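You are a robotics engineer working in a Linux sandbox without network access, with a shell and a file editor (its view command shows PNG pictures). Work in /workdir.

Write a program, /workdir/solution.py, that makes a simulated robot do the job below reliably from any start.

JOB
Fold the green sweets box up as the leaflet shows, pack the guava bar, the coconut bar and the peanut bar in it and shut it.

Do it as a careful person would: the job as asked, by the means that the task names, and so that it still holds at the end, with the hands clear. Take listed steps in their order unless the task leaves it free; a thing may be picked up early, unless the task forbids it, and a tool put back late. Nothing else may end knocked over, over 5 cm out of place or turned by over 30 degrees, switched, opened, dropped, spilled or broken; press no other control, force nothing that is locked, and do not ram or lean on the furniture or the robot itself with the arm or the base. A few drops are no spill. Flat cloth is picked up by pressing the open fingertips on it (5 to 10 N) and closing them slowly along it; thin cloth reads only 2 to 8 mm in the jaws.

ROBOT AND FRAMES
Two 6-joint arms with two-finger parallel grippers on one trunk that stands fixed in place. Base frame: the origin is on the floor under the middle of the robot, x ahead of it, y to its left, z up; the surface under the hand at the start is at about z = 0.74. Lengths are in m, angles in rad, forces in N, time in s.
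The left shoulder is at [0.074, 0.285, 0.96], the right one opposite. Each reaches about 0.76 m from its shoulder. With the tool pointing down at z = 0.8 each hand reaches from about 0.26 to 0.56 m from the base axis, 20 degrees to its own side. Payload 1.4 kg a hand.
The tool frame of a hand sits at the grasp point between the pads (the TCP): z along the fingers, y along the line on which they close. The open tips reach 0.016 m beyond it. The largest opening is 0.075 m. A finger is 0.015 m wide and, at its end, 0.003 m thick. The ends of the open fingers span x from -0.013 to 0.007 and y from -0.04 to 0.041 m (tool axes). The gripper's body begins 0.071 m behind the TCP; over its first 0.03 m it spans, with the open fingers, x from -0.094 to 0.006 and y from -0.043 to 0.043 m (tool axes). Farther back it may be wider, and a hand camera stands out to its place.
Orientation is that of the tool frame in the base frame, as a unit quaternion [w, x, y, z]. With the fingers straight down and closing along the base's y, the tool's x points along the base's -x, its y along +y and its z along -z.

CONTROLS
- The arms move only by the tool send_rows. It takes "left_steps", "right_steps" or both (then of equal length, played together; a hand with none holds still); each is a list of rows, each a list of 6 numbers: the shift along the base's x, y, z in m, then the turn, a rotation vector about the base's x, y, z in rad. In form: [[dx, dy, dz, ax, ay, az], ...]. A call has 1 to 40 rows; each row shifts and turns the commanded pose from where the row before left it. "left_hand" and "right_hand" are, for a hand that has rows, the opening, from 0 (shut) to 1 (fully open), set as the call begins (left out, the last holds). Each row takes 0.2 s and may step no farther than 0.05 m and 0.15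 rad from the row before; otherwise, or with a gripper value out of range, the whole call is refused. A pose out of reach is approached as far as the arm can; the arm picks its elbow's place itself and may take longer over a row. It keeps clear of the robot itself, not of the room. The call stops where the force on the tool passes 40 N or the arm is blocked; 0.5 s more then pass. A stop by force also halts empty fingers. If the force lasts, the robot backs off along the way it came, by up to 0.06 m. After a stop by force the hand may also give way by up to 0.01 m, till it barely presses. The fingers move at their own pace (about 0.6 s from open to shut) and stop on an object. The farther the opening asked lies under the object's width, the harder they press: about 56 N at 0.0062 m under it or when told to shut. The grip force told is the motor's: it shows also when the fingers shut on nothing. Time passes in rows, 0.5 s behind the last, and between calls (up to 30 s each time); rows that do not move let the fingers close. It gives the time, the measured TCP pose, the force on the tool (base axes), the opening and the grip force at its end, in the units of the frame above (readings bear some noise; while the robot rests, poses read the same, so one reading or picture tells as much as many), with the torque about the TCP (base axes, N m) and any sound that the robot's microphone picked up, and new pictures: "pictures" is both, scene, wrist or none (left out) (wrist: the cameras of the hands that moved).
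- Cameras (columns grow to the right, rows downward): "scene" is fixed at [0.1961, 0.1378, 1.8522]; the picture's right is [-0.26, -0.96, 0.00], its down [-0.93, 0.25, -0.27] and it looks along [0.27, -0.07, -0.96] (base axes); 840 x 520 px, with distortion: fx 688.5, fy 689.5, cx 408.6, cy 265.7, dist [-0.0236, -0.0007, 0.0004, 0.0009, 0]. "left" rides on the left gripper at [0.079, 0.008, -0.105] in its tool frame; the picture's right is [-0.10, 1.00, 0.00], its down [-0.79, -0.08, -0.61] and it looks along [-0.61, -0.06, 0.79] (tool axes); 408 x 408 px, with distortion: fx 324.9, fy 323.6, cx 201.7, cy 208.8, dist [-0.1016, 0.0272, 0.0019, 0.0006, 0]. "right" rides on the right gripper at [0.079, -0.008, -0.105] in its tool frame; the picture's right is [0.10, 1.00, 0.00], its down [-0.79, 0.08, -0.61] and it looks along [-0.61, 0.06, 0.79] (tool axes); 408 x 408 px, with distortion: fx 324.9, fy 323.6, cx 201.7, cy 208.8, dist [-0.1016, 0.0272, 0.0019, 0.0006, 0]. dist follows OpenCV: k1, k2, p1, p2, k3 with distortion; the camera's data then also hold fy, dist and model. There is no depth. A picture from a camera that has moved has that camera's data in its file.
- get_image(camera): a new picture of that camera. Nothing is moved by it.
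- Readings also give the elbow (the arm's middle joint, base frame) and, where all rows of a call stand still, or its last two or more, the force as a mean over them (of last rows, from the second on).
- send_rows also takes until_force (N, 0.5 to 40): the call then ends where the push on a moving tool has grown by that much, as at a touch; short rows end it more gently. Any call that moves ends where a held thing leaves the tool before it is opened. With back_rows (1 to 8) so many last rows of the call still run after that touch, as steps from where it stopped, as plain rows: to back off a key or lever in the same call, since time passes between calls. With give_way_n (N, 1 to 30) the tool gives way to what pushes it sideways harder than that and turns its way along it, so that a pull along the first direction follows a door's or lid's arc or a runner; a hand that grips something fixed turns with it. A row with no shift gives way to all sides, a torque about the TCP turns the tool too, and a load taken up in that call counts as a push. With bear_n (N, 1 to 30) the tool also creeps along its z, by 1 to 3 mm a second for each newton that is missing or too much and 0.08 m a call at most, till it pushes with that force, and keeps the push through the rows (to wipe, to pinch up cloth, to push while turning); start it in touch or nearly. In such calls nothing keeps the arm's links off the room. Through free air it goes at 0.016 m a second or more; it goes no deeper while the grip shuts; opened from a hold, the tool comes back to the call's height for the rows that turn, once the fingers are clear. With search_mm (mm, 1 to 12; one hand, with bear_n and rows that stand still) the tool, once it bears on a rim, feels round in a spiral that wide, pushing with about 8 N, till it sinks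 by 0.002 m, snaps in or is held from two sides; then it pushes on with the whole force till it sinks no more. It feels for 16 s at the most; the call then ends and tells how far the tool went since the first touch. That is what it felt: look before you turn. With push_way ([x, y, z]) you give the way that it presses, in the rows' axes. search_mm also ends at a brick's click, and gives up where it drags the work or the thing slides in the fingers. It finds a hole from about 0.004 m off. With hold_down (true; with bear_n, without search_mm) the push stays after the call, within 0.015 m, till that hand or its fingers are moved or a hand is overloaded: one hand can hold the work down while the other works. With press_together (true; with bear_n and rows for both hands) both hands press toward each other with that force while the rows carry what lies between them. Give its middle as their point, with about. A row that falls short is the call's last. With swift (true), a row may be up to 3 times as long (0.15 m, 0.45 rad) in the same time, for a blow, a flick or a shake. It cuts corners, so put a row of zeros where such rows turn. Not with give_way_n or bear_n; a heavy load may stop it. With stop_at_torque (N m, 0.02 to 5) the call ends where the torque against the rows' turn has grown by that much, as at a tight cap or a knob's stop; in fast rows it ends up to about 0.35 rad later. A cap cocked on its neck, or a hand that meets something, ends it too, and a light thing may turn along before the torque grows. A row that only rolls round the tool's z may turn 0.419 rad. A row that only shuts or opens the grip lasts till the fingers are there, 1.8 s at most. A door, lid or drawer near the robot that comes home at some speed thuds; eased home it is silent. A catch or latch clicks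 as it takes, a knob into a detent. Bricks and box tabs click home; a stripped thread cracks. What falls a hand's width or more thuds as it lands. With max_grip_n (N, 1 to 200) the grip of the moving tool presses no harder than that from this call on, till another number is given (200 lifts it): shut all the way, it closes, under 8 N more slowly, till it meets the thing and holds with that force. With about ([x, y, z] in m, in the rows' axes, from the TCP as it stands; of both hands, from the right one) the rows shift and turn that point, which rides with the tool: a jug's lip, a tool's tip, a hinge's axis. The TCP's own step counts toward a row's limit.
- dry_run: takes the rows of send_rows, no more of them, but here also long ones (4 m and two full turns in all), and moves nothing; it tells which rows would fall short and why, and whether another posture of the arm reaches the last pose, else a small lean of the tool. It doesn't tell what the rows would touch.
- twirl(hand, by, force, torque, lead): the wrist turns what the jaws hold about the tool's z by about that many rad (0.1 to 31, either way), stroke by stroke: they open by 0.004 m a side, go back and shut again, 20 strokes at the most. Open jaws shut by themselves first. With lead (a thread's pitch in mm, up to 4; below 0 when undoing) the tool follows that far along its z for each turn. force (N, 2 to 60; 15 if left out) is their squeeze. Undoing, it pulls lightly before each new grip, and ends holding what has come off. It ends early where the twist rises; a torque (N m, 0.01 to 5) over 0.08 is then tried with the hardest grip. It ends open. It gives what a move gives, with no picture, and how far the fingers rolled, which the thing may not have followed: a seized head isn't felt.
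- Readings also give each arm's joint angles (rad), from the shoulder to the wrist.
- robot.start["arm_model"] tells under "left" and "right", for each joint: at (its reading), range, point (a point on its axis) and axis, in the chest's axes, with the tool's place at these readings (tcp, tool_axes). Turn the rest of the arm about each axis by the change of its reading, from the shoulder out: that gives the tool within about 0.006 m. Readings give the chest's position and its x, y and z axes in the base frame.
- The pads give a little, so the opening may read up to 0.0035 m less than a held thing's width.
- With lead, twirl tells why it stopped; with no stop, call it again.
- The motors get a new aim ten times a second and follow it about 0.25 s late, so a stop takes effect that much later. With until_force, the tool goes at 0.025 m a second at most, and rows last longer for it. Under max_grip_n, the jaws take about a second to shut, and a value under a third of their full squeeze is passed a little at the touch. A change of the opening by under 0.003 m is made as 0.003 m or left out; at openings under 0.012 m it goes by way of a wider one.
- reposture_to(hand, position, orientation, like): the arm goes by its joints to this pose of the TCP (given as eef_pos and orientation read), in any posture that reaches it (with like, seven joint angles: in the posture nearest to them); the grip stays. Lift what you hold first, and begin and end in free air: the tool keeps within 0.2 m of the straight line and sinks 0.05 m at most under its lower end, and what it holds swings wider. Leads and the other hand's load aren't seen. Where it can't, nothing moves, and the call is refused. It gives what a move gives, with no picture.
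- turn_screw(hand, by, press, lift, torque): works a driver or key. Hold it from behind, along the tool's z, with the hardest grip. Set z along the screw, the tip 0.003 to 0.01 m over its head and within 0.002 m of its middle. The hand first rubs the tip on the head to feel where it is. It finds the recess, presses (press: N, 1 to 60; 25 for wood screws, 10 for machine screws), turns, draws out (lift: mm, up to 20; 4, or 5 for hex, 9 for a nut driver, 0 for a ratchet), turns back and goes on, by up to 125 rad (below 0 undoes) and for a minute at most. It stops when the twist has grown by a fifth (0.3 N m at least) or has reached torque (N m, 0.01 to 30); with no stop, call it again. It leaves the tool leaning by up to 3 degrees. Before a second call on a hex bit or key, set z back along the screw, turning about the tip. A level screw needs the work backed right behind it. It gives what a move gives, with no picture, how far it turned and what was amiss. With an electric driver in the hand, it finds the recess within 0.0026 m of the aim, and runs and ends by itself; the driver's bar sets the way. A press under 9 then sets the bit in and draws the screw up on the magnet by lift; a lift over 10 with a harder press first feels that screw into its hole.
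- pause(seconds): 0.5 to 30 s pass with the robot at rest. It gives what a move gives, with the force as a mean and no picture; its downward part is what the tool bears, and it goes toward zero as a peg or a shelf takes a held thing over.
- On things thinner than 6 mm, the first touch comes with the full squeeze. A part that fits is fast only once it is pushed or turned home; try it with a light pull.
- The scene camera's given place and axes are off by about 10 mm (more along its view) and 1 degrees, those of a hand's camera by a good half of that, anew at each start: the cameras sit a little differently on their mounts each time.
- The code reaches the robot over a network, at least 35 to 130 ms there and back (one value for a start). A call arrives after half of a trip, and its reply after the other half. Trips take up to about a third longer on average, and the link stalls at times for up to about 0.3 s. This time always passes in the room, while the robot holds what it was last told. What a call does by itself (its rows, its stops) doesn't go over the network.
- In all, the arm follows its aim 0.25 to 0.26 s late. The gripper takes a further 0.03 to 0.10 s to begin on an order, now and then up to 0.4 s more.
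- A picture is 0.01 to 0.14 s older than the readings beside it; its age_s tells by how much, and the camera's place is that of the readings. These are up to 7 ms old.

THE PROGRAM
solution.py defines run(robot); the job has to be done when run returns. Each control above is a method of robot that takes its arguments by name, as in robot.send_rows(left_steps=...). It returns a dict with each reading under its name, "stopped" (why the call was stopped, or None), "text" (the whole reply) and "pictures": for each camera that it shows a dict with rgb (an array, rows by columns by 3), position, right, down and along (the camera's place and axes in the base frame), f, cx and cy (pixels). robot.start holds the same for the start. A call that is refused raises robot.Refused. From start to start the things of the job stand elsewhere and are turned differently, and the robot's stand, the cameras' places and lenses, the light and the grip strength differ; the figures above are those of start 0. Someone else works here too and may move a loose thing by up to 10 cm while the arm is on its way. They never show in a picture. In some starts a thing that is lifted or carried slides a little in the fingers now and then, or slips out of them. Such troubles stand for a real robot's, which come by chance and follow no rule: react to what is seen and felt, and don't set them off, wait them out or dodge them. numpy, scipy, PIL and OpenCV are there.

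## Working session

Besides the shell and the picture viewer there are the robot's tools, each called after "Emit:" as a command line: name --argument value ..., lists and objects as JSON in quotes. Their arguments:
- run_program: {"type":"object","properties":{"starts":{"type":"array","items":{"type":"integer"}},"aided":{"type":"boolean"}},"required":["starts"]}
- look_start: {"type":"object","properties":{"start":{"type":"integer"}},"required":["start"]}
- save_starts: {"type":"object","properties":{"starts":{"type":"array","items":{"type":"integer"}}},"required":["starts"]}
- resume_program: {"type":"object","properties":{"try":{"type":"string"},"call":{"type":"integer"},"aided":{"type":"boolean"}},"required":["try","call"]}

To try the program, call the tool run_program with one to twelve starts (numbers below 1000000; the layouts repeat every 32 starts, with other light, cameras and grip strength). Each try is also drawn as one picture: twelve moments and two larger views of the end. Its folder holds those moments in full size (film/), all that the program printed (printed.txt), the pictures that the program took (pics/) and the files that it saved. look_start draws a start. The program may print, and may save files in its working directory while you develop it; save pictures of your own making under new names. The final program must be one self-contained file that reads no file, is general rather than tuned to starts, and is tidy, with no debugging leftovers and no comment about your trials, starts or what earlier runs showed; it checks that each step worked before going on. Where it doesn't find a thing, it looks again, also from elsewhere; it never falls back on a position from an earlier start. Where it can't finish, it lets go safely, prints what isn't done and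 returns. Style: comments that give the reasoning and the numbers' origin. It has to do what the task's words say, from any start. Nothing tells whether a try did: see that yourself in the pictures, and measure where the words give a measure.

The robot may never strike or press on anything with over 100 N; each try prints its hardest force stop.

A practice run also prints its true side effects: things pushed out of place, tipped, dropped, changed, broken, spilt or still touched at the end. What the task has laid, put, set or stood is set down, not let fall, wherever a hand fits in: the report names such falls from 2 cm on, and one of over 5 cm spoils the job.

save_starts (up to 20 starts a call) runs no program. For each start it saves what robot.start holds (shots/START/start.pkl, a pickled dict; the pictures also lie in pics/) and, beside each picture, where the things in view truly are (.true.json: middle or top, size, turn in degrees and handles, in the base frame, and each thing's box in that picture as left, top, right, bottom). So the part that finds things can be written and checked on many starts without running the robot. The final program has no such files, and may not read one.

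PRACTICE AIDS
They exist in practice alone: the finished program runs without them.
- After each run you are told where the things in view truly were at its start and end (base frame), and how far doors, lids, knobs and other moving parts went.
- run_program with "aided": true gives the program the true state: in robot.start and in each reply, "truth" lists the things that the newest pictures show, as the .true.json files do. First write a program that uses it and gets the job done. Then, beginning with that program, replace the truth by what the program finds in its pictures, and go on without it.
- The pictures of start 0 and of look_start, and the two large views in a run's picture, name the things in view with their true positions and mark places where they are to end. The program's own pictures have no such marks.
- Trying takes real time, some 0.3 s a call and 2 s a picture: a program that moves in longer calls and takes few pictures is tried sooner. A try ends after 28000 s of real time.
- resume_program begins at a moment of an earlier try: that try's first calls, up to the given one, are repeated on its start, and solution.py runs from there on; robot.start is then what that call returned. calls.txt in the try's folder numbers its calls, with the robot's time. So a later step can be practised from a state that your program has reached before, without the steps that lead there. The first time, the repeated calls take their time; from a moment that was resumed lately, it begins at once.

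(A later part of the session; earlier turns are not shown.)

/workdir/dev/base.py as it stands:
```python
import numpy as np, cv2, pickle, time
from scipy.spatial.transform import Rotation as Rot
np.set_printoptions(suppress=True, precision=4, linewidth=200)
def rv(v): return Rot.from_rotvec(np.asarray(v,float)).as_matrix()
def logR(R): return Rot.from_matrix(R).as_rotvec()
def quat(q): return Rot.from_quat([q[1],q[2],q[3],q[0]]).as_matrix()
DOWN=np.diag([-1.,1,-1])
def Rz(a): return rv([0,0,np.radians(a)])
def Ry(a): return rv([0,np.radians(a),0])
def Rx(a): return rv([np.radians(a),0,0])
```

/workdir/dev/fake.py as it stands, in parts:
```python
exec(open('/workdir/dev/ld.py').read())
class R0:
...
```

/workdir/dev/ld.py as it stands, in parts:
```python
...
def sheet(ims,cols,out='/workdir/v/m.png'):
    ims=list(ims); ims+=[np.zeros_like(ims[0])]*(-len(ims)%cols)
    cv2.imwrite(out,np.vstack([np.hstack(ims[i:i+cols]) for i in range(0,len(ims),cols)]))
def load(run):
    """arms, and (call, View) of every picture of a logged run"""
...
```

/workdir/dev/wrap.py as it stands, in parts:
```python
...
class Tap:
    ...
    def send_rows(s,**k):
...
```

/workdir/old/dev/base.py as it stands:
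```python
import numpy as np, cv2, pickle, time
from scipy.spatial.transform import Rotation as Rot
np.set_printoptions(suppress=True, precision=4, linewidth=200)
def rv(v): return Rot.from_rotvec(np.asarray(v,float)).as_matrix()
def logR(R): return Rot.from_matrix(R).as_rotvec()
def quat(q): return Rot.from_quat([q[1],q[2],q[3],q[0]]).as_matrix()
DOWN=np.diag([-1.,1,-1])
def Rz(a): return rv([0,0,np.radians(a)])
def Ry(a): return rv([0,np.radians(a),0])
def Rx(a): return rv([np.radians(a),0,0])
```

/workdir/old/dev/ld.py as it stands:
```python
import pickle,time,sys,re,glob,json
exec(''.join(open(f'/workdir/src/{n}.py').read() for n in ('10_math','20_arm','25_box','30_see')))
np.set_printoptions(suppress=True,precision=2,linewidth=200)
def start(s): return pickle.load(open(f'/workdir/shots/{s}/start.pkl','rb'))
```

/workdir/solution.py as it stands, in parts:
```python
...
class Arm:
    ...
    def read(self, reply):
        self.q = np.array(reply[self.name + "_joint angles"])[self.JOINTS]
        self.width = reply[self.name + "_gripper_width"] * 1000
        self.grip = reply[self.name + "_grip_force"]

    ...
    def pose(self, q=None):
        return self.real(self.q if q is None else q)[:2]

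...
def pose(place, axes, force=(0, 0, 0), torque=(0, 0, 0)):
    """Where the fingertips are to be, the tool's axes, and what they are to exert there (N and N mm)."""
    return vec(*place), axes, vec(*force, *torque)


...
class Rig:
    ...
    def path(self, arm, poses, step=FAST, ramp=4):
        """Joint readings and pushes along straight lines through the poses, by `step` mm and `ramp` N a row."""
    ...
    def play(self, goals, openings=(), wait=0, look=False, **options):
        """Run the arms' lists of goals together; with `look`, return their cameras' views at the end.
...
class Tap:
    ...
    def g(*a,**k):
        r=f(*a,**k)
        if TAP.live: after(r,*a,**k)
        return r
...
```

Emit:
run_program --starts '[15]' --aided true

```text
start 15: the program ran to its end; ended at 334 s after 144 calls; force stops 2, the hardest at 40 N; side effects: none; picture: runs/048_start15/film.png
truly, at the start (base frame, m): green sweets box middle [0.458, -0.019, 0.741], turned -160.0 degrees; guava bar middle [0.429, 0.255, 0.748], turned -56.0 degrees; green sweets box inside top [0.459, -0.022, 0.743], turned -160.0 degrees; coconut bar middle [0.465, -0.351, 0.748], turned -177.0 degrees; peanut bar middle [0.536, 0.236, 0.748], turned -78.0 degrees; green sweets box right inner wall middle [0.285, -0.083, 0.741], turned to -0.0 degrees (shut 90.0, open 0.0); green sweets box right wall top middle [0.317, -0.071, 0.741], turned to -0.0 degrees (shut 90.0, open 0.0); green sweets box right outer wall middle [0.35, -0.059, 0.741], turned to -0.0 degrees (shut 90.0, open 0.0); green sweets box right back ear middle [0.39, -0.136, 0.741], turned to 0.0 degrees (shut 90.0, open 0.0); green sweets box right lid wing middle [0.429, -0.216, 0.741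], turned to 0.0 degrees (shut 90.0, open 0.0); green sweets box right front ear middle [0.329, 0.026, 0.741], turned to -0.0 degrees (shut 90.0, open 0.0); green sweets box back wall middle [0.489, -0.101, 0.741], turned to -0.0 degrees (shut 90.0, open 0.0); green sweets box lid middle [0.519, -0.182, 0.741], turned to -0.0 degrees (shut 90.0, open 0.0); green sweets box front wall middle [0.427, 0.064, 0.741], turned to 0.0 degrees (shut 90.0, open 0.0); green sweets box tuck flap middle [0.547, -0.26, 0.741], turned to -0.0 degrees (shut 90.0, open 0.0); green sweets box left back ear middle [0.586, -0.063, 0.741], turned to 0.0 degrees (shut 90.0, open 0.0)
truly, at the end (base frame, m): green sweets box middle [0.38, 0.003, 0.742], turned 179.0 degrees; guava bar middle [0.379, 0.318, 0.748], turned 0.0 degrees; green sweets box inside top [0.38, -0.001, 0.743], turned 179.0 degrees; coconut bar middle [0.386, -0.437, 0.748], turned 180.0 degrees; peanut bar middle [0.378, 0.422, 0.748], turned 0.0 degrees; green sweets box front wall middle [0.382, 0.09, 0.75], turned to 15.9 degrees (shut 90.0, open 0.0); green sweets box lid middle [0.376, -0.171, 0.742], turned to 0.0 degrees (shut 90.0, open 0.0); green sweets box back wall middle [0.378, -0.085, 0.741], turned to 0.0 degrees (shut 90.0, open 0.0); green sweets box right front ear middle [0.277, 0.091, 0.75], turned to 0.1 degrees (shut 90.0, open 0.0); green sweets box right lid wing middle [0.281, -0.169, 0.742], turned to 0.6 degrees (shut 90.0, open 0.0); green sweets box tuck flap middle [0.374, -0.252, 0.751], turned to 19.3 degrees (shut 90.0, open 0.0); green sweets box right back ear middle [0.273, -0.081, 0.742], turned to 0.2 degrees (shut 90.0, open 0.0); green sweets box left lid wing middle [0.471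, -0.174, 0.742], turned to 0.2 degrees (shut 90.0, open 0.0); green sweets box left front ear middle [0.486, 0.086, 0.75], turned to 0.0 degrees (shut 90.0, open 0.0); green sweets box left back ear middle [0.483, -0.086, 0.742], turned to 0.4 degrees (shut 90.0, open 0.0); green sweets box right outer wall middle [0.265, 0.006, 0.741], turned to -0.5 degrees (shut 90.0, open 0.0)
truly, parts that move: green sweets box right inner wall turns from 90 (shut) to 0 (open) degrees: -0 at the start, -0 to -0 on the way, 0 at the end; green sweets box right wall top turns from 90 (shut) to 0 (open) degrees: -0 at the start, -0 to -0 on the way, 0 at the end; green sweets box right outer wall turns from 90 (shut) to 0 (open) degrees: -0 at the start, -0.5 to -0 on the way, -0.5 at the end; green sweets box right back ear turns from 90 (shut) to 0 (open) degrees: 0 at the start, 0 to 0.2 on the way, 0.2 at the end; green sweets box right lid wing turns from 90 (shut) to 0 (open) degrees: 0 at the start, 0 to 0.6 on the way, 0.6 at the end; green sweets box right front ear turns from 90 (shut) to 0 (open) degrees: -0 at the start, -0 to 0.1 on the way, 0.1 at the end; green sweets box back wall turns from 90 (shut) to 0 (open) degrees: -0 at the start, -0 to -0 on the way, 0 at the end; green sweets box lid turns from 90 (shut) to 0 (open) degrees: -0 at the start, -0.1 to -0 on the way, 0 at the end
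cal 12 t34 box 467,-17,-159 d(9,2,1) |  | true  10
12 bars g(432,256,-54)d(3,1) c(476,-352,6)d(11,-1) p(532,244,-72)d(-4,8)
W [ 390.   20. -183.]
28 parked coconut g(432,256,-54)d(3,1) c(400,-439,0)d(14,-2) p(532,244,-72)d(-4,8)
46 parked guava g(382,321,1)d(3,3) c(400,-439,0)d(14,-2) p(532,244,-72)d(-4,8)
63 parked peanut g(382,321,1)d(3,3) c(400,-439,0)d(14,-2) p(377,426,1)d(-1,4)
lay the blank crosswis 67 t140 box 395,17,-176 d(10,2,1) |  | true 
lay the blank crosswis 71 t150 box 390,19,179 d(9,2,1) |  | true 
76 bars g(380,320,0)d(1,2) c(400,-436,0)d(14,1) p(376,428,0)d(-2,6)
cal 88 t212 box 389,17,179 d(8,0,1) |  | true  10
100 STOP ['stopped in row 16 (left hand): the force on the tool passed its limit at 40 N (the readings are from after the stop); the commanded pose is now the measured one']
Trouble on the way to lift the front's edge: a hand was stopped on its way.
lift the front's edge 106 t250 box 388,15,179 d(8,1,0) | F15 | true F16
lift the tuck's edge 121 t281 box 387,13,179 d(8,0,1) | F15 T19 | true F16 T19
132 STOP ['stopped in row 7 (left hand): the force on the tool passed its limit at 40 N (the readings are from after the stop); the commanded pose is now the measured one']
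Trouble on the way to raise the walls: a hand was stopped on its way.
Stopped: the box is not to be seen. Not done: raise the front and back walls; fold the side walls; pack the bars; shut the box.
calls 144 t 334.4
```

```bash
cd /workdir; cat > dev/tr.py <<'E'
# tr.py RUN A B : replay offline, print calls A..B in the box frame
import sys,subprocess,glob,os
run_,A,B=sys.argv[1],int(sys.argv[2]),int(sys.argv[3]); d=glob.glob(f'/workdir/runs/{run_}*')[0]
src=open(d+'/solution.py').read(); g={}
exec(src,g); g['RESUME']=(os.path.basename(d),B); np=g['np']
for n in ('attempt','calibrate','find_bars'): pass
Rig=g['Rig']; play=Rig.play; f=lambda v:','.join('%.0f'%u for u in v); out=print; g['print']=lambda *a,**k:None
def p2(s,goals,*a,**k):
    g['JOB']=s
    try: return play(s,goals,*a,**k)
    finally:
        T=g['TAP']
        if T.n>=A and (T.n!=getattr(s,'_n',0)):
            s._n=T.n; b=s.box; t=[]
            for arm in goals:
                loc=lambda p:(p-b.place)@b.axes
                t+=[arm.name[0].upper(),f(loc(arm.pose()[0])),'g',f(loc(arm.pose(goals[arm][-1][0])[0])),'F',f(np.array(T.last[arm.name+'_ft_force'])@b.axes),'w%.0f'%arm.width]
            tr=T.T.get('green sweets box')
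            out(T.n,*t,*([g['fmt']({k:v for k,v in T.A.items() if k not in s.locked}),'box',f(g['true_spot'](T)),'z%.0f t%s'%(tr['centre'][2]*1000-740,tr['tilt'])] if T.last.get('truth') else []))
Rig.play=p2
g['run'](None)
if len(sys.argv)>4: exec(open(sys.argv[4]).read(),g)
E
python dev/tr.py 048 76 134 2>&1 | cut -c1-200
```

```text
76 L 14,-110,256 g 12,-111,255 F 2,-2,-0 w74 R 11,146,260 g 8,149,255 F 2,1,-2 w75  box 381,17,178 z2 t0
77 R 86,437,231 g 84,440,230 F 3,-3,-2 w75  box 381,17,178 z2 t0
78 L -34,-234,130 g -34,-236,129 F 1,1,1 w74  box 381,17,178 z2 t0
79 L -80,-263,108 g -78,-263,106 F 2,1,1 w74  box 381,17,178 z2 t0
80 L -2,-129,98 g -3,-129,98 F -2,-1,0 w74  box 381,17,178 z2 t0
81 L 8,-98,130 g 7,-100,129 F -1,-0,-1 w74  box 381,17,178 z2 t0
82 L 97,-399,231 g 96,-400,230 F -0,-0,-0 w74  box 381,17,178 z2 t0
83 R -63,246,131 g -63,248,126 F -0,1,1 w75  box 381,17,178 z2 t0
84 R -97,241,114 g -97,243,108 F 1,-1,1 w75  box 381,17,178 z2 t0
85 R -4,224,96 g -2,224,92 F -1,1,-0 w75  box 381,17,178 z2 t0
86 R -2,183,138 g -2,184,134 F -2,2,-2 w75  box 381,17,178 z2 t0
87 R -87,276,141 g -87,278,136 F 2,0,0 w75  box 381,17,178 z2 t0
88 R -77,253,130 g -77,254,124 F -2,1,0 w75  box 381,17,178 z2 t0
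89 L 36,-86,33 g 35,-87,31 F -0,-2,2 w74  box 381,17,178 z2 t0
90 L 37,-88,31 g 35,-87,31 F 3,-1,-0 w74  box 381,17,178 z2 t0
91 L 32,-85,33 g 35,-87,31 F 3,-2,1 w74  box 381,17,178 z2 t0
92 L 33,-86,32 g 35,-87,31 F -1,1,0 w74  box 381,17,178 z2 t0
93 L 37,-88,30 g 35,-87,31 F -0,1,0 w74  box 381,17,178 z2 t0
94 L 38,-88,7 g 35,-87,7 F -0,-0,0 w74  box 381,17,178 z2 t0
95 L 37,-88,5 g 35,-87,7 F 1,-2,1 w74  box 381,17,178 z2 t0
96 L 34,-86,7 g 35,-87,7 F 1,1,-1 w74  box 381,17,178 z2 t0
97 L 34,-86,7 g 35,-87,7 F 1,-0,0 w74  box 381,17,178 z2 t0
98 L 38,-89,-1 g 35,-87,0 F -1,2,28 w74  box 381,17,178 z1 t0
99 L 38,-90,-1 g 35,-87,0 F 0,1,28 w71  box 381,18,178 z1 t0
100 L 34,-83,31 g 35,-79,25 F -1,1,0 w59 F16 box 381,16,178 z2 t0
101 R -76,250,129 g -76,251,124 F -1,-0,0 w75 F16 box 381,16,178 z2 t0
102 R -55,266,180 g -57,268,178 F -1,-1,-2 w75 F16 box 381,16,178 z2 t0
103 L 32,-82,32 g 34,-83,31 F -0,2,2 w73 F16 box 380,15,178 z2 t0
104 L 43,-45,74 g 44,-54,83 F 0,-2,-2 w73 F16 box 380,14,179 z2 t0
105 L 54,-19,125 g 53,-25,134 F -2,2,-0 w73 F16 box 380,14,179 z2 t0
106 L 92,-158,185 g 93,-168,190 F -2,1,0 w73 R 90,171,191 g 87,172,190 F -0,-1,0 w75 F16 box 380,14,179 z2 t0
107 R -2,253,32 g 0,254,31 F -0,1,0 w75 F16 box 380,14,179 z2 t0
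108 R 0,253,31 g 0,254,31 F -1,0,1 w75 F16 box 380,14,179 z2 t0
109 R 3,255,31 g 0,254,31 F 2,1,-1 w75 F16 box 380,14,179 z2 t0
110 R -4,253,33 g 0,254,31 F 3,1,-0 w75 F16 box 380,14,179 z2 t0
111 R -0,254,31 g 0,254,31 F -1,-1,0 w75 F16 box 380,14,179 z2 t0
112 R 2,254,8 g 0,254,7 F 1,-0,1 w75 F16 box 380,14,179 z2 t0
113 R 1,254,7 g 0,254,7 F 1,-0,1 w75 F16 box 380,14,179 z2 t0
114 R 1,254,7 g 0,254,7 F 2,1,1 w75 F16 box 380,14,179 z2 t0
115 R -3,253,8 g 0,254,7 F 2,1,1 w75 F16 box 380,14,179 z2 t0
116 R -5,256,1 g 0,254,0 F 1,-1,29 w74 F16 box 380,14,179 z2 t0
117 R -5,256,1 g 0,254,0 F 1,1,30 w69 F16 box 380,11,179 z2 t0
118 R -6,243,22 g -0,246,25 F 2,2,26 w60 F16 T48 box 380,12,179 z2 t0
119 R -6,248,28 g -0,246,25 F 0,2,14 w74 F16 T19 box 380,12,179 z2 t0
120 R -2,251,66 g -0,254,63 F -3,-1,-1 w75 F16 T19 box 379,13,178 z2 t0
121 L 94,-161,184 g 93,-168,190 F 1,0,0 w73 R 86,167,195 g 87,171,190 F -1,-1,2 w75 F16 T19 box 379,13,178 z2 t0
122 R -0,32,30 g 0,35,28 F -0,-0,2 w0 F16 T19 box 379,13,178 z2 t0
123 R 1,33,28 g 0,35,28 F -1,0,-1 w0 F16 T19 box 379,13,178 z2 t0
124 R 0,34,27 g 0,35,28 F 1,-0,-0 w0 F16 T19 box 379,13,178 z2 t0
125 R 1,36,26 g 0,35,28 F 1,0,-0 w0 F16 T19 box 379,13,178 z2 t0
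126 R -1,36,27 g 0,35,28 F -1,0,-0 w0 F16 T19 box 379,13,178 z2 t0
127 R -4,38,1 g -0,35,1 F 0,0,22 w0 F16 T19 box 379,13,178 z1 t0
128 L 30,-127,43 g 30,-135,50 F -1,-1,1 w0 F16 T19 box 379,13,178 z1 t0
129 L 32,-128,40 g 30,-135,50 F -1,-1,0 w0 F16 T19 box 379,13,178 z1 t0
130 L 30,-134,50 g 30,-135,50 F 0,-1,-0 w0 F16 T19 box 379,13,178 z1 t0
131 L 29,-131,7 g 30,-132,8 F -1,-0,1 w0 F16 T19 box 379,13,178 z1 t0
132 L 26,-120,4 g 30,-100,1 F 1,0,-1 w0 F16 T19 box 379,13,178 z1 t0
133 R -4,27,10 g -1,29,7 F 1,-1,1 w14 F16 T19 box 380,11,178 z1 t0
134 R 1,62,55 g -1,57,60 F -3,-0,-1 w14 F16 T19 box 379,11,179 z1 t0
```

```bash
cd /workdir; python - <<'E'
import pickle,numpy as np
np.set_printoptions(suppress=True,precision=1,linewidth=200)
log=pickle.load(open('runs/048_start15/log.pkl','rb'))
for n in (100,131,132):
    c=log[n]['call']; print(n,{k:v for k,v in c.items() if 'steps' not in k}); print((np.array(c['left_steps'])*1000).T); print(log[n]['text'][:600].split('\n')[0:3], log[n]['t']-log[n-1]['t'])
E
ls old; grep -n "def settle" -A14 -r old dev/base.py runs/045_start15/solution.py | head -40; grep -n "def advance\|def row\|lead" runs/045_start15/solution.py | head
```

```text
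100 {}
[[ -3.3   4.9   2.5   2.6   3.4   3.5   3.5   3.5   3.4   3.3   3.2   3.1   2.9   2.7   2.6   2.4]
 [ 11.4  -5.8  -3.6  -3.8  -6.8  -7.   -7.2  -7.4  -7.9  -8.   -7.9  -7.8  -8.1  -7.8  -7.4  -7. ]
 [  1.1   3.9   1.8   1.5   0.9   0.5   0.1  -0.3  -0.9  -1.3  -1.7  -2.1  -2.8  -3.1  -3.5  -3.8]
 [ 55.6  33.6  27.5  26.9  20.2  19.5  18.9  18.4  17.   16.9  16.9  17.1  16.5  17.   17.8  18.7]
 [  6.7 -13.9  -7.6  -8.1 -11.1 -11.7 -12.1 -12.5 -13.2 -13.5 -13.7 -14.  -14.6 -14.9 -15.2 -15.5]
 [-14.5  -9.5  -5.9  -5.2  -2.3  -1.    0.2   1.5   2.8   4.    5.3   6.5   7.6   8.7   9.8  10.7]]
['t: 239.1', 'left_eef_pos: [0.3488, 0.0904, 0.787]', 'left_orientation: [0.092, 0.087, 0.93, 0.345]'] 4.400000000000006
131 {}
[[ -6.   -1.9  -0.2]
 [ -1.8  -1.   -1.1]
 [-23.8 -14.5 -14. ]
 [  2.7   0.9   0.3]
 [ 29.7   9.2   3.2]
 [  1.    4.7   3.1]]
['t: 296.4', 'left_eef_pos: [0.3554, 0.1507, 0.7526]', 'left_orientation: [-0.007, 0.027, 0.928, -0.372]'] 1.1999999999999886
132 {}
[[-0.1  0.   0.4  0.4  0.3  0.2  0.1]
 [-1.  -1.  -6.  -6.  -6.  -6.  -6. ]
 [-3.3 -3.3  0.4  0.3  0.1  0.  -0.1]
 [ 0.1  0.1  0.2  0.1  0.1  0.1  0.2]
 [ 0.1 -0.2 -3.1 -2.8 -2.3 -1.9 -1.4]
 [ 0.2  0.2  1.   1.   1.   1.   1. ]]
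['t: 298.3', 'left_eef_pos: [0.3581, 0.1396, 0.7493]', 'left_orientation: [-0.007, 0.018, 0.928, -0.371]'] 1.900000000000034
dev
src
old/src/40_move.py:80:    def settle(self, arm, within=0.001, tries=3):
old/src/40_move.py-81-        """Take out what the hand is off its goal, by correcting the command."""
old/src/40_move.py-82-        for _ in range(tries):
old/src/40_move.py-83-            if np.linalg.norm(arm.pose()[0] - arm.pose(arm.goal)[0]) < within:
old/src/40_move.py-84-                break
old/src/40_move.py-85-            miss = arm.goal - arm.q
old/src/40_move.py-86-            arm.bias = arm.bias + 0.8 * miss
old/src/40_move.py-87-            arm.lead = np.clip(arm.lead + miss, -arm.FRICTION, arm.FRICTION)
old/src/40_move.py-88-            self.play({arm: [(arm.goal, arm.push)]})
old/src/40_move.py-89-
old/src/40_move.py-90-
--
runs/045_start15/solution.py:488:    def settle(self, arm, within=0.001, tries=3):
runs/045_start15/solution.py-489-        """Take out what the hand is off its goal, by correcting the command."""
runs/045_start15/solution.py-490-        for _ in range(tries):
runs/045_start15/solution.py-491-            if np.linalg.norm(arm.pose()[0] - arm.pose(arm.goal)[0]) < within:
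runs/045_start15/solution.py-492-                break
runs/045_start15/solution.py-493-            miss = arm.goal - arm.q
runs/045_start15/solution.py-494-            arm.bias = arm.bias + 0.8 * miss
runs/045_start15/solution.py-495-            arm.lead = np.clip(arm.lead + miss, -arm.FRICTION, arm.FRICTION)
runs/045_start15/solution.py-496-            self.play({arm: [(arm.goal, arm.push)]})
runs/045_start15/solution.py-497-
runs/045_start15/solution.py-498-
runs/045_start15/solution.py-499-import pickle, time
runs/045_start15/solution.py-500-np.set_printoptions(suppress=True,precision=1,linewidth=200)
runs/045_start15/solution.py-501-CAL={17:{'left': [[-0.00199, 0.00347, 0.00966, -0.00053, -0.00562, 0.00351], [-0.00639, -0.01762, 0.00164, -0.02271, -0.00391, 0.02237], [-0.0, 0.00152, 0.00112, 0.0152, 0.00798, -0.0]], 'right': [[0.00343, 0.00224, -0.00776, 0.00439, 0.0055, -0.00245], [0.00751, -0.02182, 0.00795, -0.03875, 0.02392, -0.01006], [-0.0, 0.00126, 0.00085, 0.01179, 0.0071, 0.0]]}}
runs/045_start15/solution.py-502-CAL[15]={'left': [[0.00307, -0.00193, 0.00551, 0.00195, -0.00199, -0.00017], [-0.02595, -0.01773, 0.00622, -0.01842, -0.02099, 0.03461], [-0.0, 0.00171, 8e-05, 0.01587, 0.00846, 0.0]], 'right': [[-0.00686, -0.00245, 0.00265, 0.00121, 0.00501, -0.00306], [0.02453, -0.02658, 0.01492, -0.06748, 0.03598, -0.00296], [0.0, 0.0014, -0.0008, 0.01266, 0.00374, -0.0]]}
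77:    SPARE = 0.07                    # rad kept from each joint's end, for the lead and for pressing
96:        self.lead = np.zeros(6)                     # the share of the command that beats friction
443:    def rows(self, arm, goals):
446:            # Friction is met by leading each joint in the way that it is going.
447:            arm.lead = np.clip(arm.lead + 1.5 * (q - arm.goal), -arm.FRICTION, arm.FRICTION)
448:            arm.goal, arm.push, arm.command = q, push, q + arm.lead + arm.bias
478:                    arm.lead, arm.bias, arm.push = np.zeros(6), np.zeros(6), np.zeros(6)
495:            arm.lead = np.clip(arm.lead + miss, -arm.FRICTION, arm.FRICTION)
```

```bash
cd /workdir; python - <<'E'
import pickle,numpy as np
log=pickle.load(open('runs/048_start15/log.pkl','rb'))
print(log[132]['text'][-1500:]); print(log[100]['stopped'])
E
cat > dev/t6.py <<'E'
exec(open('/workdir/dev/ld.py').read())
log,arms,V=load('048'); 
sheet([cv2.putText(v.picture['rgb'][...,::-1].copy(),str(i),(5,20),0,.6,(0,0,255),2) for i,v in V if i>=121],5)
E
python dev/t6.py
```

```text
t: 298.3
left_eef_pos: [0.3581, 0.1396, 0.7493]
left_orientation: [-0.007, 0.018, 0.928, -0.371]
left_ft_force: [-1.1, -0.4, -1.0]
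left_moment: [-0.04, 0.0, 0.03]
left_gripper_width: 0.0
left_grip_force: 0.0
left_joint angles: [0.136, 0.756, 0.0, 2.03, 0.264, 0.813, 0.134]
left_elbow: [0.2592, 0.2731, 1.152]
right_eef_pos: [0.3843, -0.0339, 0.758]
right_orientation: [-0.027, 0.025, 0.949, 0.314]
right_ft_force: [0.9, -0.8, -0.2]
right_moment: [0.09, -0.02, -0.02]
right_gripper_width: 0.0
right_grip_force: 40.6
right_joint angles: [0.417, 0.824, 0.0, 1.778, 0.286, 0.977, 0.546]
right_elbow: [0.2549, -0.2129, 1.1389]
left joints allow a turn about the tool's z of: [2.269, -1.92]
right joints allow a turn about the tool's z of: [1.571, -2.618]
chest position: [0.0002, -0.0001, 0.96]
chest axes: [[1.0, 0.0, 0.0], [0.0, 1.0, 0.0], [0.0, 0.0, 1.0]]
stops so far: 2, the hardest at 40 N
stopped in row 7 (left hand): the force on the tool passed its limit at 40 N (the readings are from after the stop); the commanded pose is now the measured one
stopped in row 16 (left hand): the force on the tool passed its limit at 40 N (the readings are from after the stop); the commanded pose is now the measured one
```

View /workdir/v/m.png

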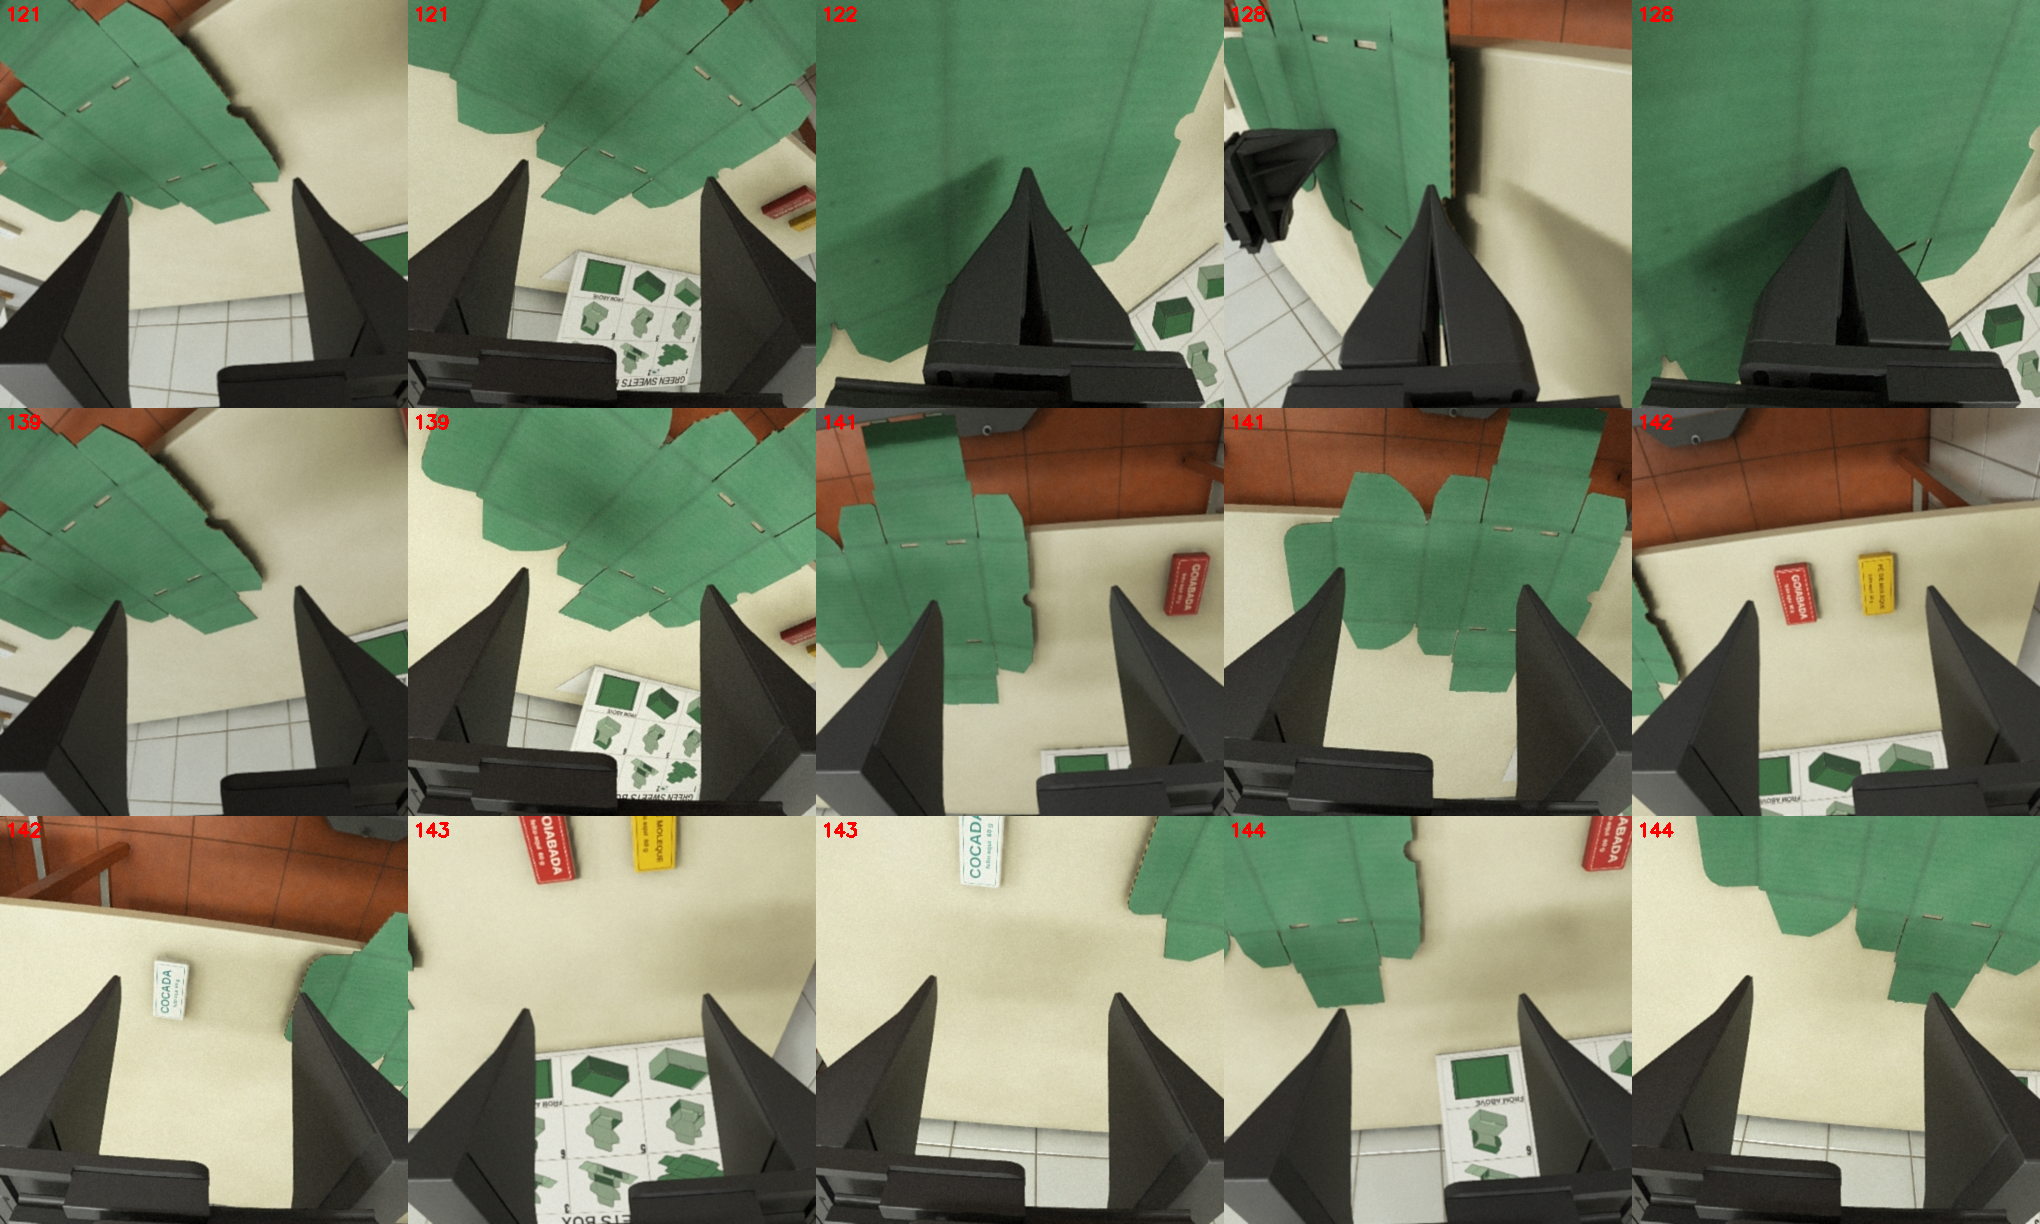

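View /workdir/runs/048_start15/film.png

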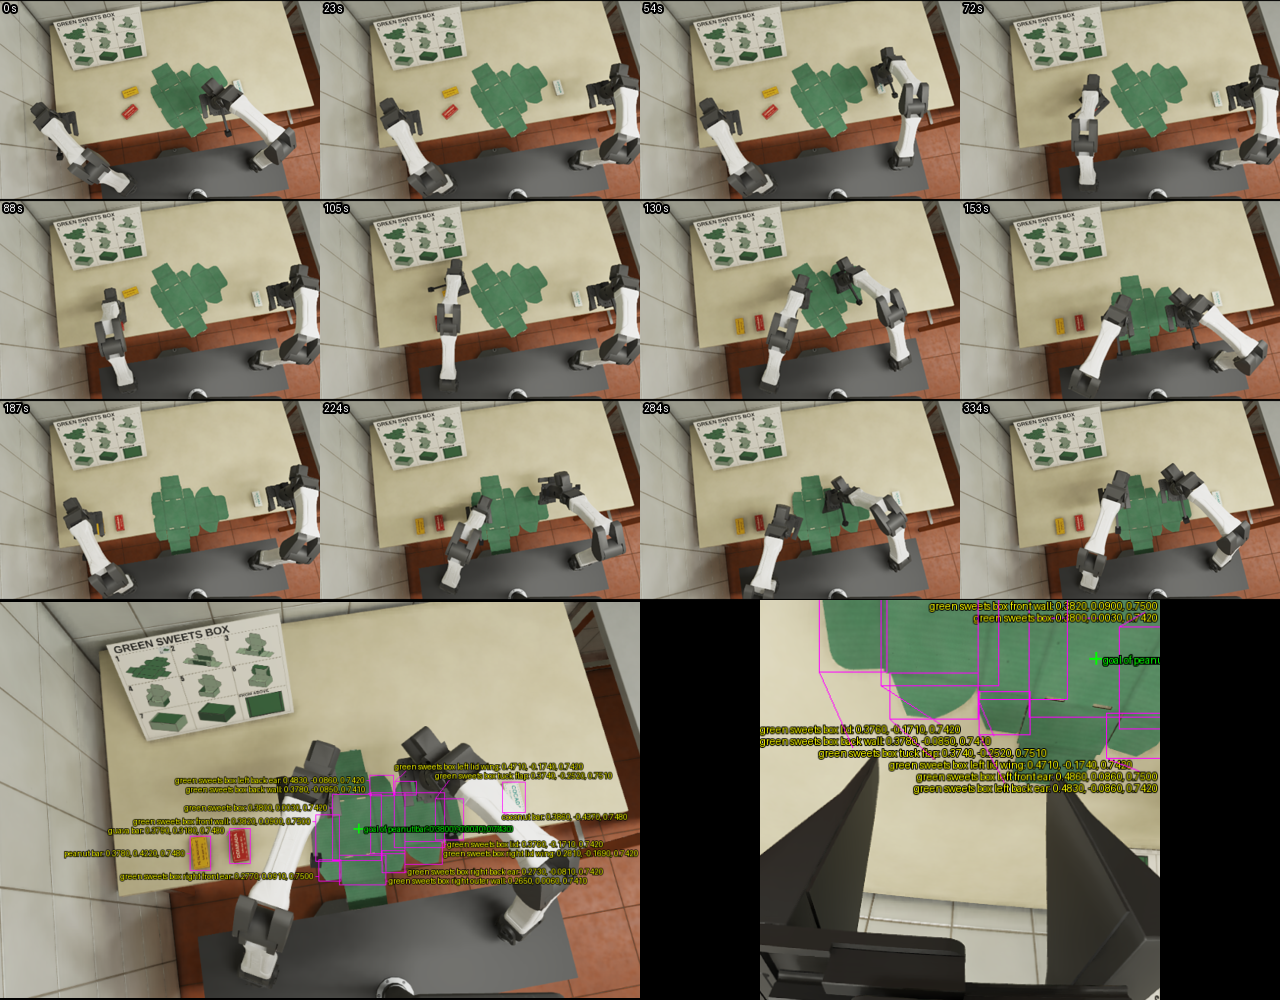

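```bash
cd /workdir; cat > solution.py <<'E'
import pickle,numpy as np
def run(robot):
    log=pickle.load(open('/workdir/runs/048_start15/log.pkl','rb')); c=log[132]['call']
    for l,r_ in zip(c['left_steps'],c['right_steps']):
        r=robot.send_rows(left_steps=[l],right_steps=[r_])
        print(r['left_eef_pos'],r['left_orientation'],r['left_ft_force'],r['left_moment'],r['right_ft_force'],r['stopped'])
    robot.send_rows(left_steps=[[0]*6],right_steps=[[0]*6],pictures='both')
E
grep -n "^13[0-2]" runs/048_start15/calls.txt | cut -c1-100
```

```text
130:130 295.2 s send_rows
131:131 296.4 s send_rows
132:132 298.3 s send_rows
```

Emit:
resume_program --try "048_start15" --call 131

```text
start 15: the program ran to its end; ended at 303 s after 8 calls; force stops 1, the hardest at 40 N; side effects: db box is still touched; db box front is still touched; picture: runs/049_start15/film.png
truly, at the start (base frame, m): green sweets box middle [0.458, -0.019, 0.741], turned -160.0 degrees; guava bar middle [0.429, 0.255, 0.748], turned -56.0 degrees; green sweets box inside top [0.459, -0.022, 0.743], turned -160.0 degrees; coconut bar middle [0.465, -0.351, 0.748], turned -177.0 degrees; peanut bar middle [0.536, 0.236, 0.748], turned -78.0 degrees; green sweets box right inner wall middle [0.285, -0.083, 0.741], turned to -0.0 degrees (shut 90.0, open 0.0); green sweets box right wall top middle [0.317, -0.071, 0.741], turned to -0.0 degrees (shut 90.0, open 0.0); green sweets box right outer wall middle [0.35, -0.059, 0.741], turned to -0.0 degrees (shut 90.0, open 0.0); green sweets box right back ear middle [0.39, -0.136, 0.741], turned to 0.0 degrees (shut 90.0, open 0.0); green sweets box right lid wing middle [0.429, -0.216, 0.741], turned to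 0.0 degrees (shut 90.0, open 0.0); green sweets box right front ear middle [0.329, 0.026, 0.741], turned to -0.0 degrees (shut 90.0, open 0.0); green sweets box back wall middle [0.489, -0.101, 0.741], turned to -0.0 degrees (shut 90.0, open 0.0); green sweets box lid middle [0.519, -0.182, 0.741], turned to -0.0 degrees (shut 90.0, open 0.0); green sweets box front wall middle [0.427, 0.064, 0.741], turned to 0.0 degrees (shut 90.0, open 0.0); green sweets box tuck flap middle [0.547, -0.26, 0.741], turned to -0.0 degrees (shut 90.0, open 0.0); green sweets box left back ear middle [0.586, -0.063, 0.741], turned to 0.0 degrees (shut 90.0, open 0.0)
truly, at the end (base frame, m): green sweets box middle [0.379, 0.013, 0.741], turned 178.0 degrees; guava bar middle [0.379, 0.318, 0.748], turned 0.0 degrees; green sweets box inside top [0.379, 0.009, 0.743], turned 178.0 degrees; coconut bar middle [0.386, -0.437, 0.748], turned 180.0 degrees; peanut bar middle [0.378, 0.422, 0.748], turned 0.0 degrees; green sweets box front wall middle [0.382, 0.099, 0.75], turned to 16.2 degrees (shut 90.0, open 0.0); green sweets box back wall middle [0.377, -0.075, 0.741], turned to 0.0 degrees (shut 90.0, open 0.0); green sweets box right front ear middle [0.277, 0.101, 0.75], turned to 0.1 degrees (shut 90.0, open 0.0); green sweets box left back ear middle [0.482, -0.077, 0.742], turned to 0.4 degrees (shut 90.0, open 0.0); green sweets box right back ear middle [0.272, -0.071, 0.742], turned to 0.2 degrees (shut 90.0, open 0.0); green sweets box left outer wall middle [0.494, 0.01, 0.742], turned to 0.0 degrees (shut 90.0, open 0.0); green sweets box right outer wall middle [0.264, 0.016, 0.741], turned to -0.4 degrees (shut 90.0, open 0.0); green sweets box lid middle [0.374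, -0.161, 0.741], turned to -0.0 degrees (shut 90.0, open 0.0); green sweets box left front ear middle [0.487, 0.095, 0.75], turned to 0.0 degrees (shut 90.0, open 0.0); green sweets box left wall top middle [0.529, 0.009, 0.742], turned to -0.0 degrees (shut 90.0, open 0.0); green sweets box right wall top middle [0.23, 0.017, 0.741], turned to 0.0 degrees (shut 90.0, open 0.0)
truly, parts that move: green sweets box right inner wall turns from 90 (shut) to 0 (open) degrees: -0 at the start, -0 to -0 on the way, 0 at the end; green sweets box right wall top turns from 90 (shut) to 0 (open) degrees: -0 at the start, -0 to -0 on the way, 0 at the end; green sweets box right outer wall turns from 90 (shut) to 0 (open) degrees: -0 at the start, -0.4 to -0 on the way, -0.4 at the end; green sweets box right back ear turns from 90 (shut) to 0 (open) degrees: 0 at the start, 0 to 0.2 on the way, 0.2 at the end; green sweets box right lid wing turns from 90 (shut) to 0 (open) degrees: 0 at the start, 0 to 0.6 on the way, 0.6 at the end; green sweets box right front ear turns from 90 (shut) to 0 (open) degrees: -0 at the start, -0 to 0.1 on the way, 0.1 at the end; green sweets box back wall turns from 90 (shut) to 0 (open) degrees: -0 at the start, -0 to -0 on the way, 0 at the end; green sweets box lid turns from 90 (shut) to 0 (open) degrees: -0 at the start, -0.1 to -0 on the way, -0 at the end
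[0.3549, 0.1507, 0.7496] [-0.008, 0.028, 0.928, -0.372] [-0.5, -0.3, 0.9] [-0.03, -0.02, -0.01] [-0.5, -0.4, 20.8] None
[0.3553, 0.1493, 0.7482] [-0.009, 0.027, 0.928, -0.372] [-0.2, 1.5, 2.2] [-0.03, -0.03, -0.01] [-1.1, -0.7, 21.0] None
[0.3565, 0.1468, 0.7485] [-0.009, 0.018, 0.929, -0.371] [1.1, 2.4, 2.5] [-0.02, 0.0, 0.04] [-1.1, 0.5, 21.9] None
[0.3569, 0.1383, 0.7483] [-0.007, 0.023, 0.929, -0.37] [-0.6, 2.2, 2.9] [-0.06, 0.03, -0.02] [-1.1, -1.5, 22.0] None
[0.3568, 0.1307, 0.7485] [-0.007, 0.026, 0.928, -0.371] [1.7, 1.1, 2.1] [0.0, 0.02, -0.03] [-1.3, -0.7, 21.8] None
[0.3571, 0.1295, 0.7486] [-0.007, 0.019, 0.929, -0.37] [2.0, 6.7, 4.0] [-0.1, -0.05, -0.01] [-1.4, -0.4, 21.3] None
[0.3569, 0.1288, 0.7485] [-0.009, 0.011, 0.929, -0.369] [2.7, 9.9, 6.0] [-0.05, -0.03, 0.01] [-1.0, 0.2, 21.7] None
```

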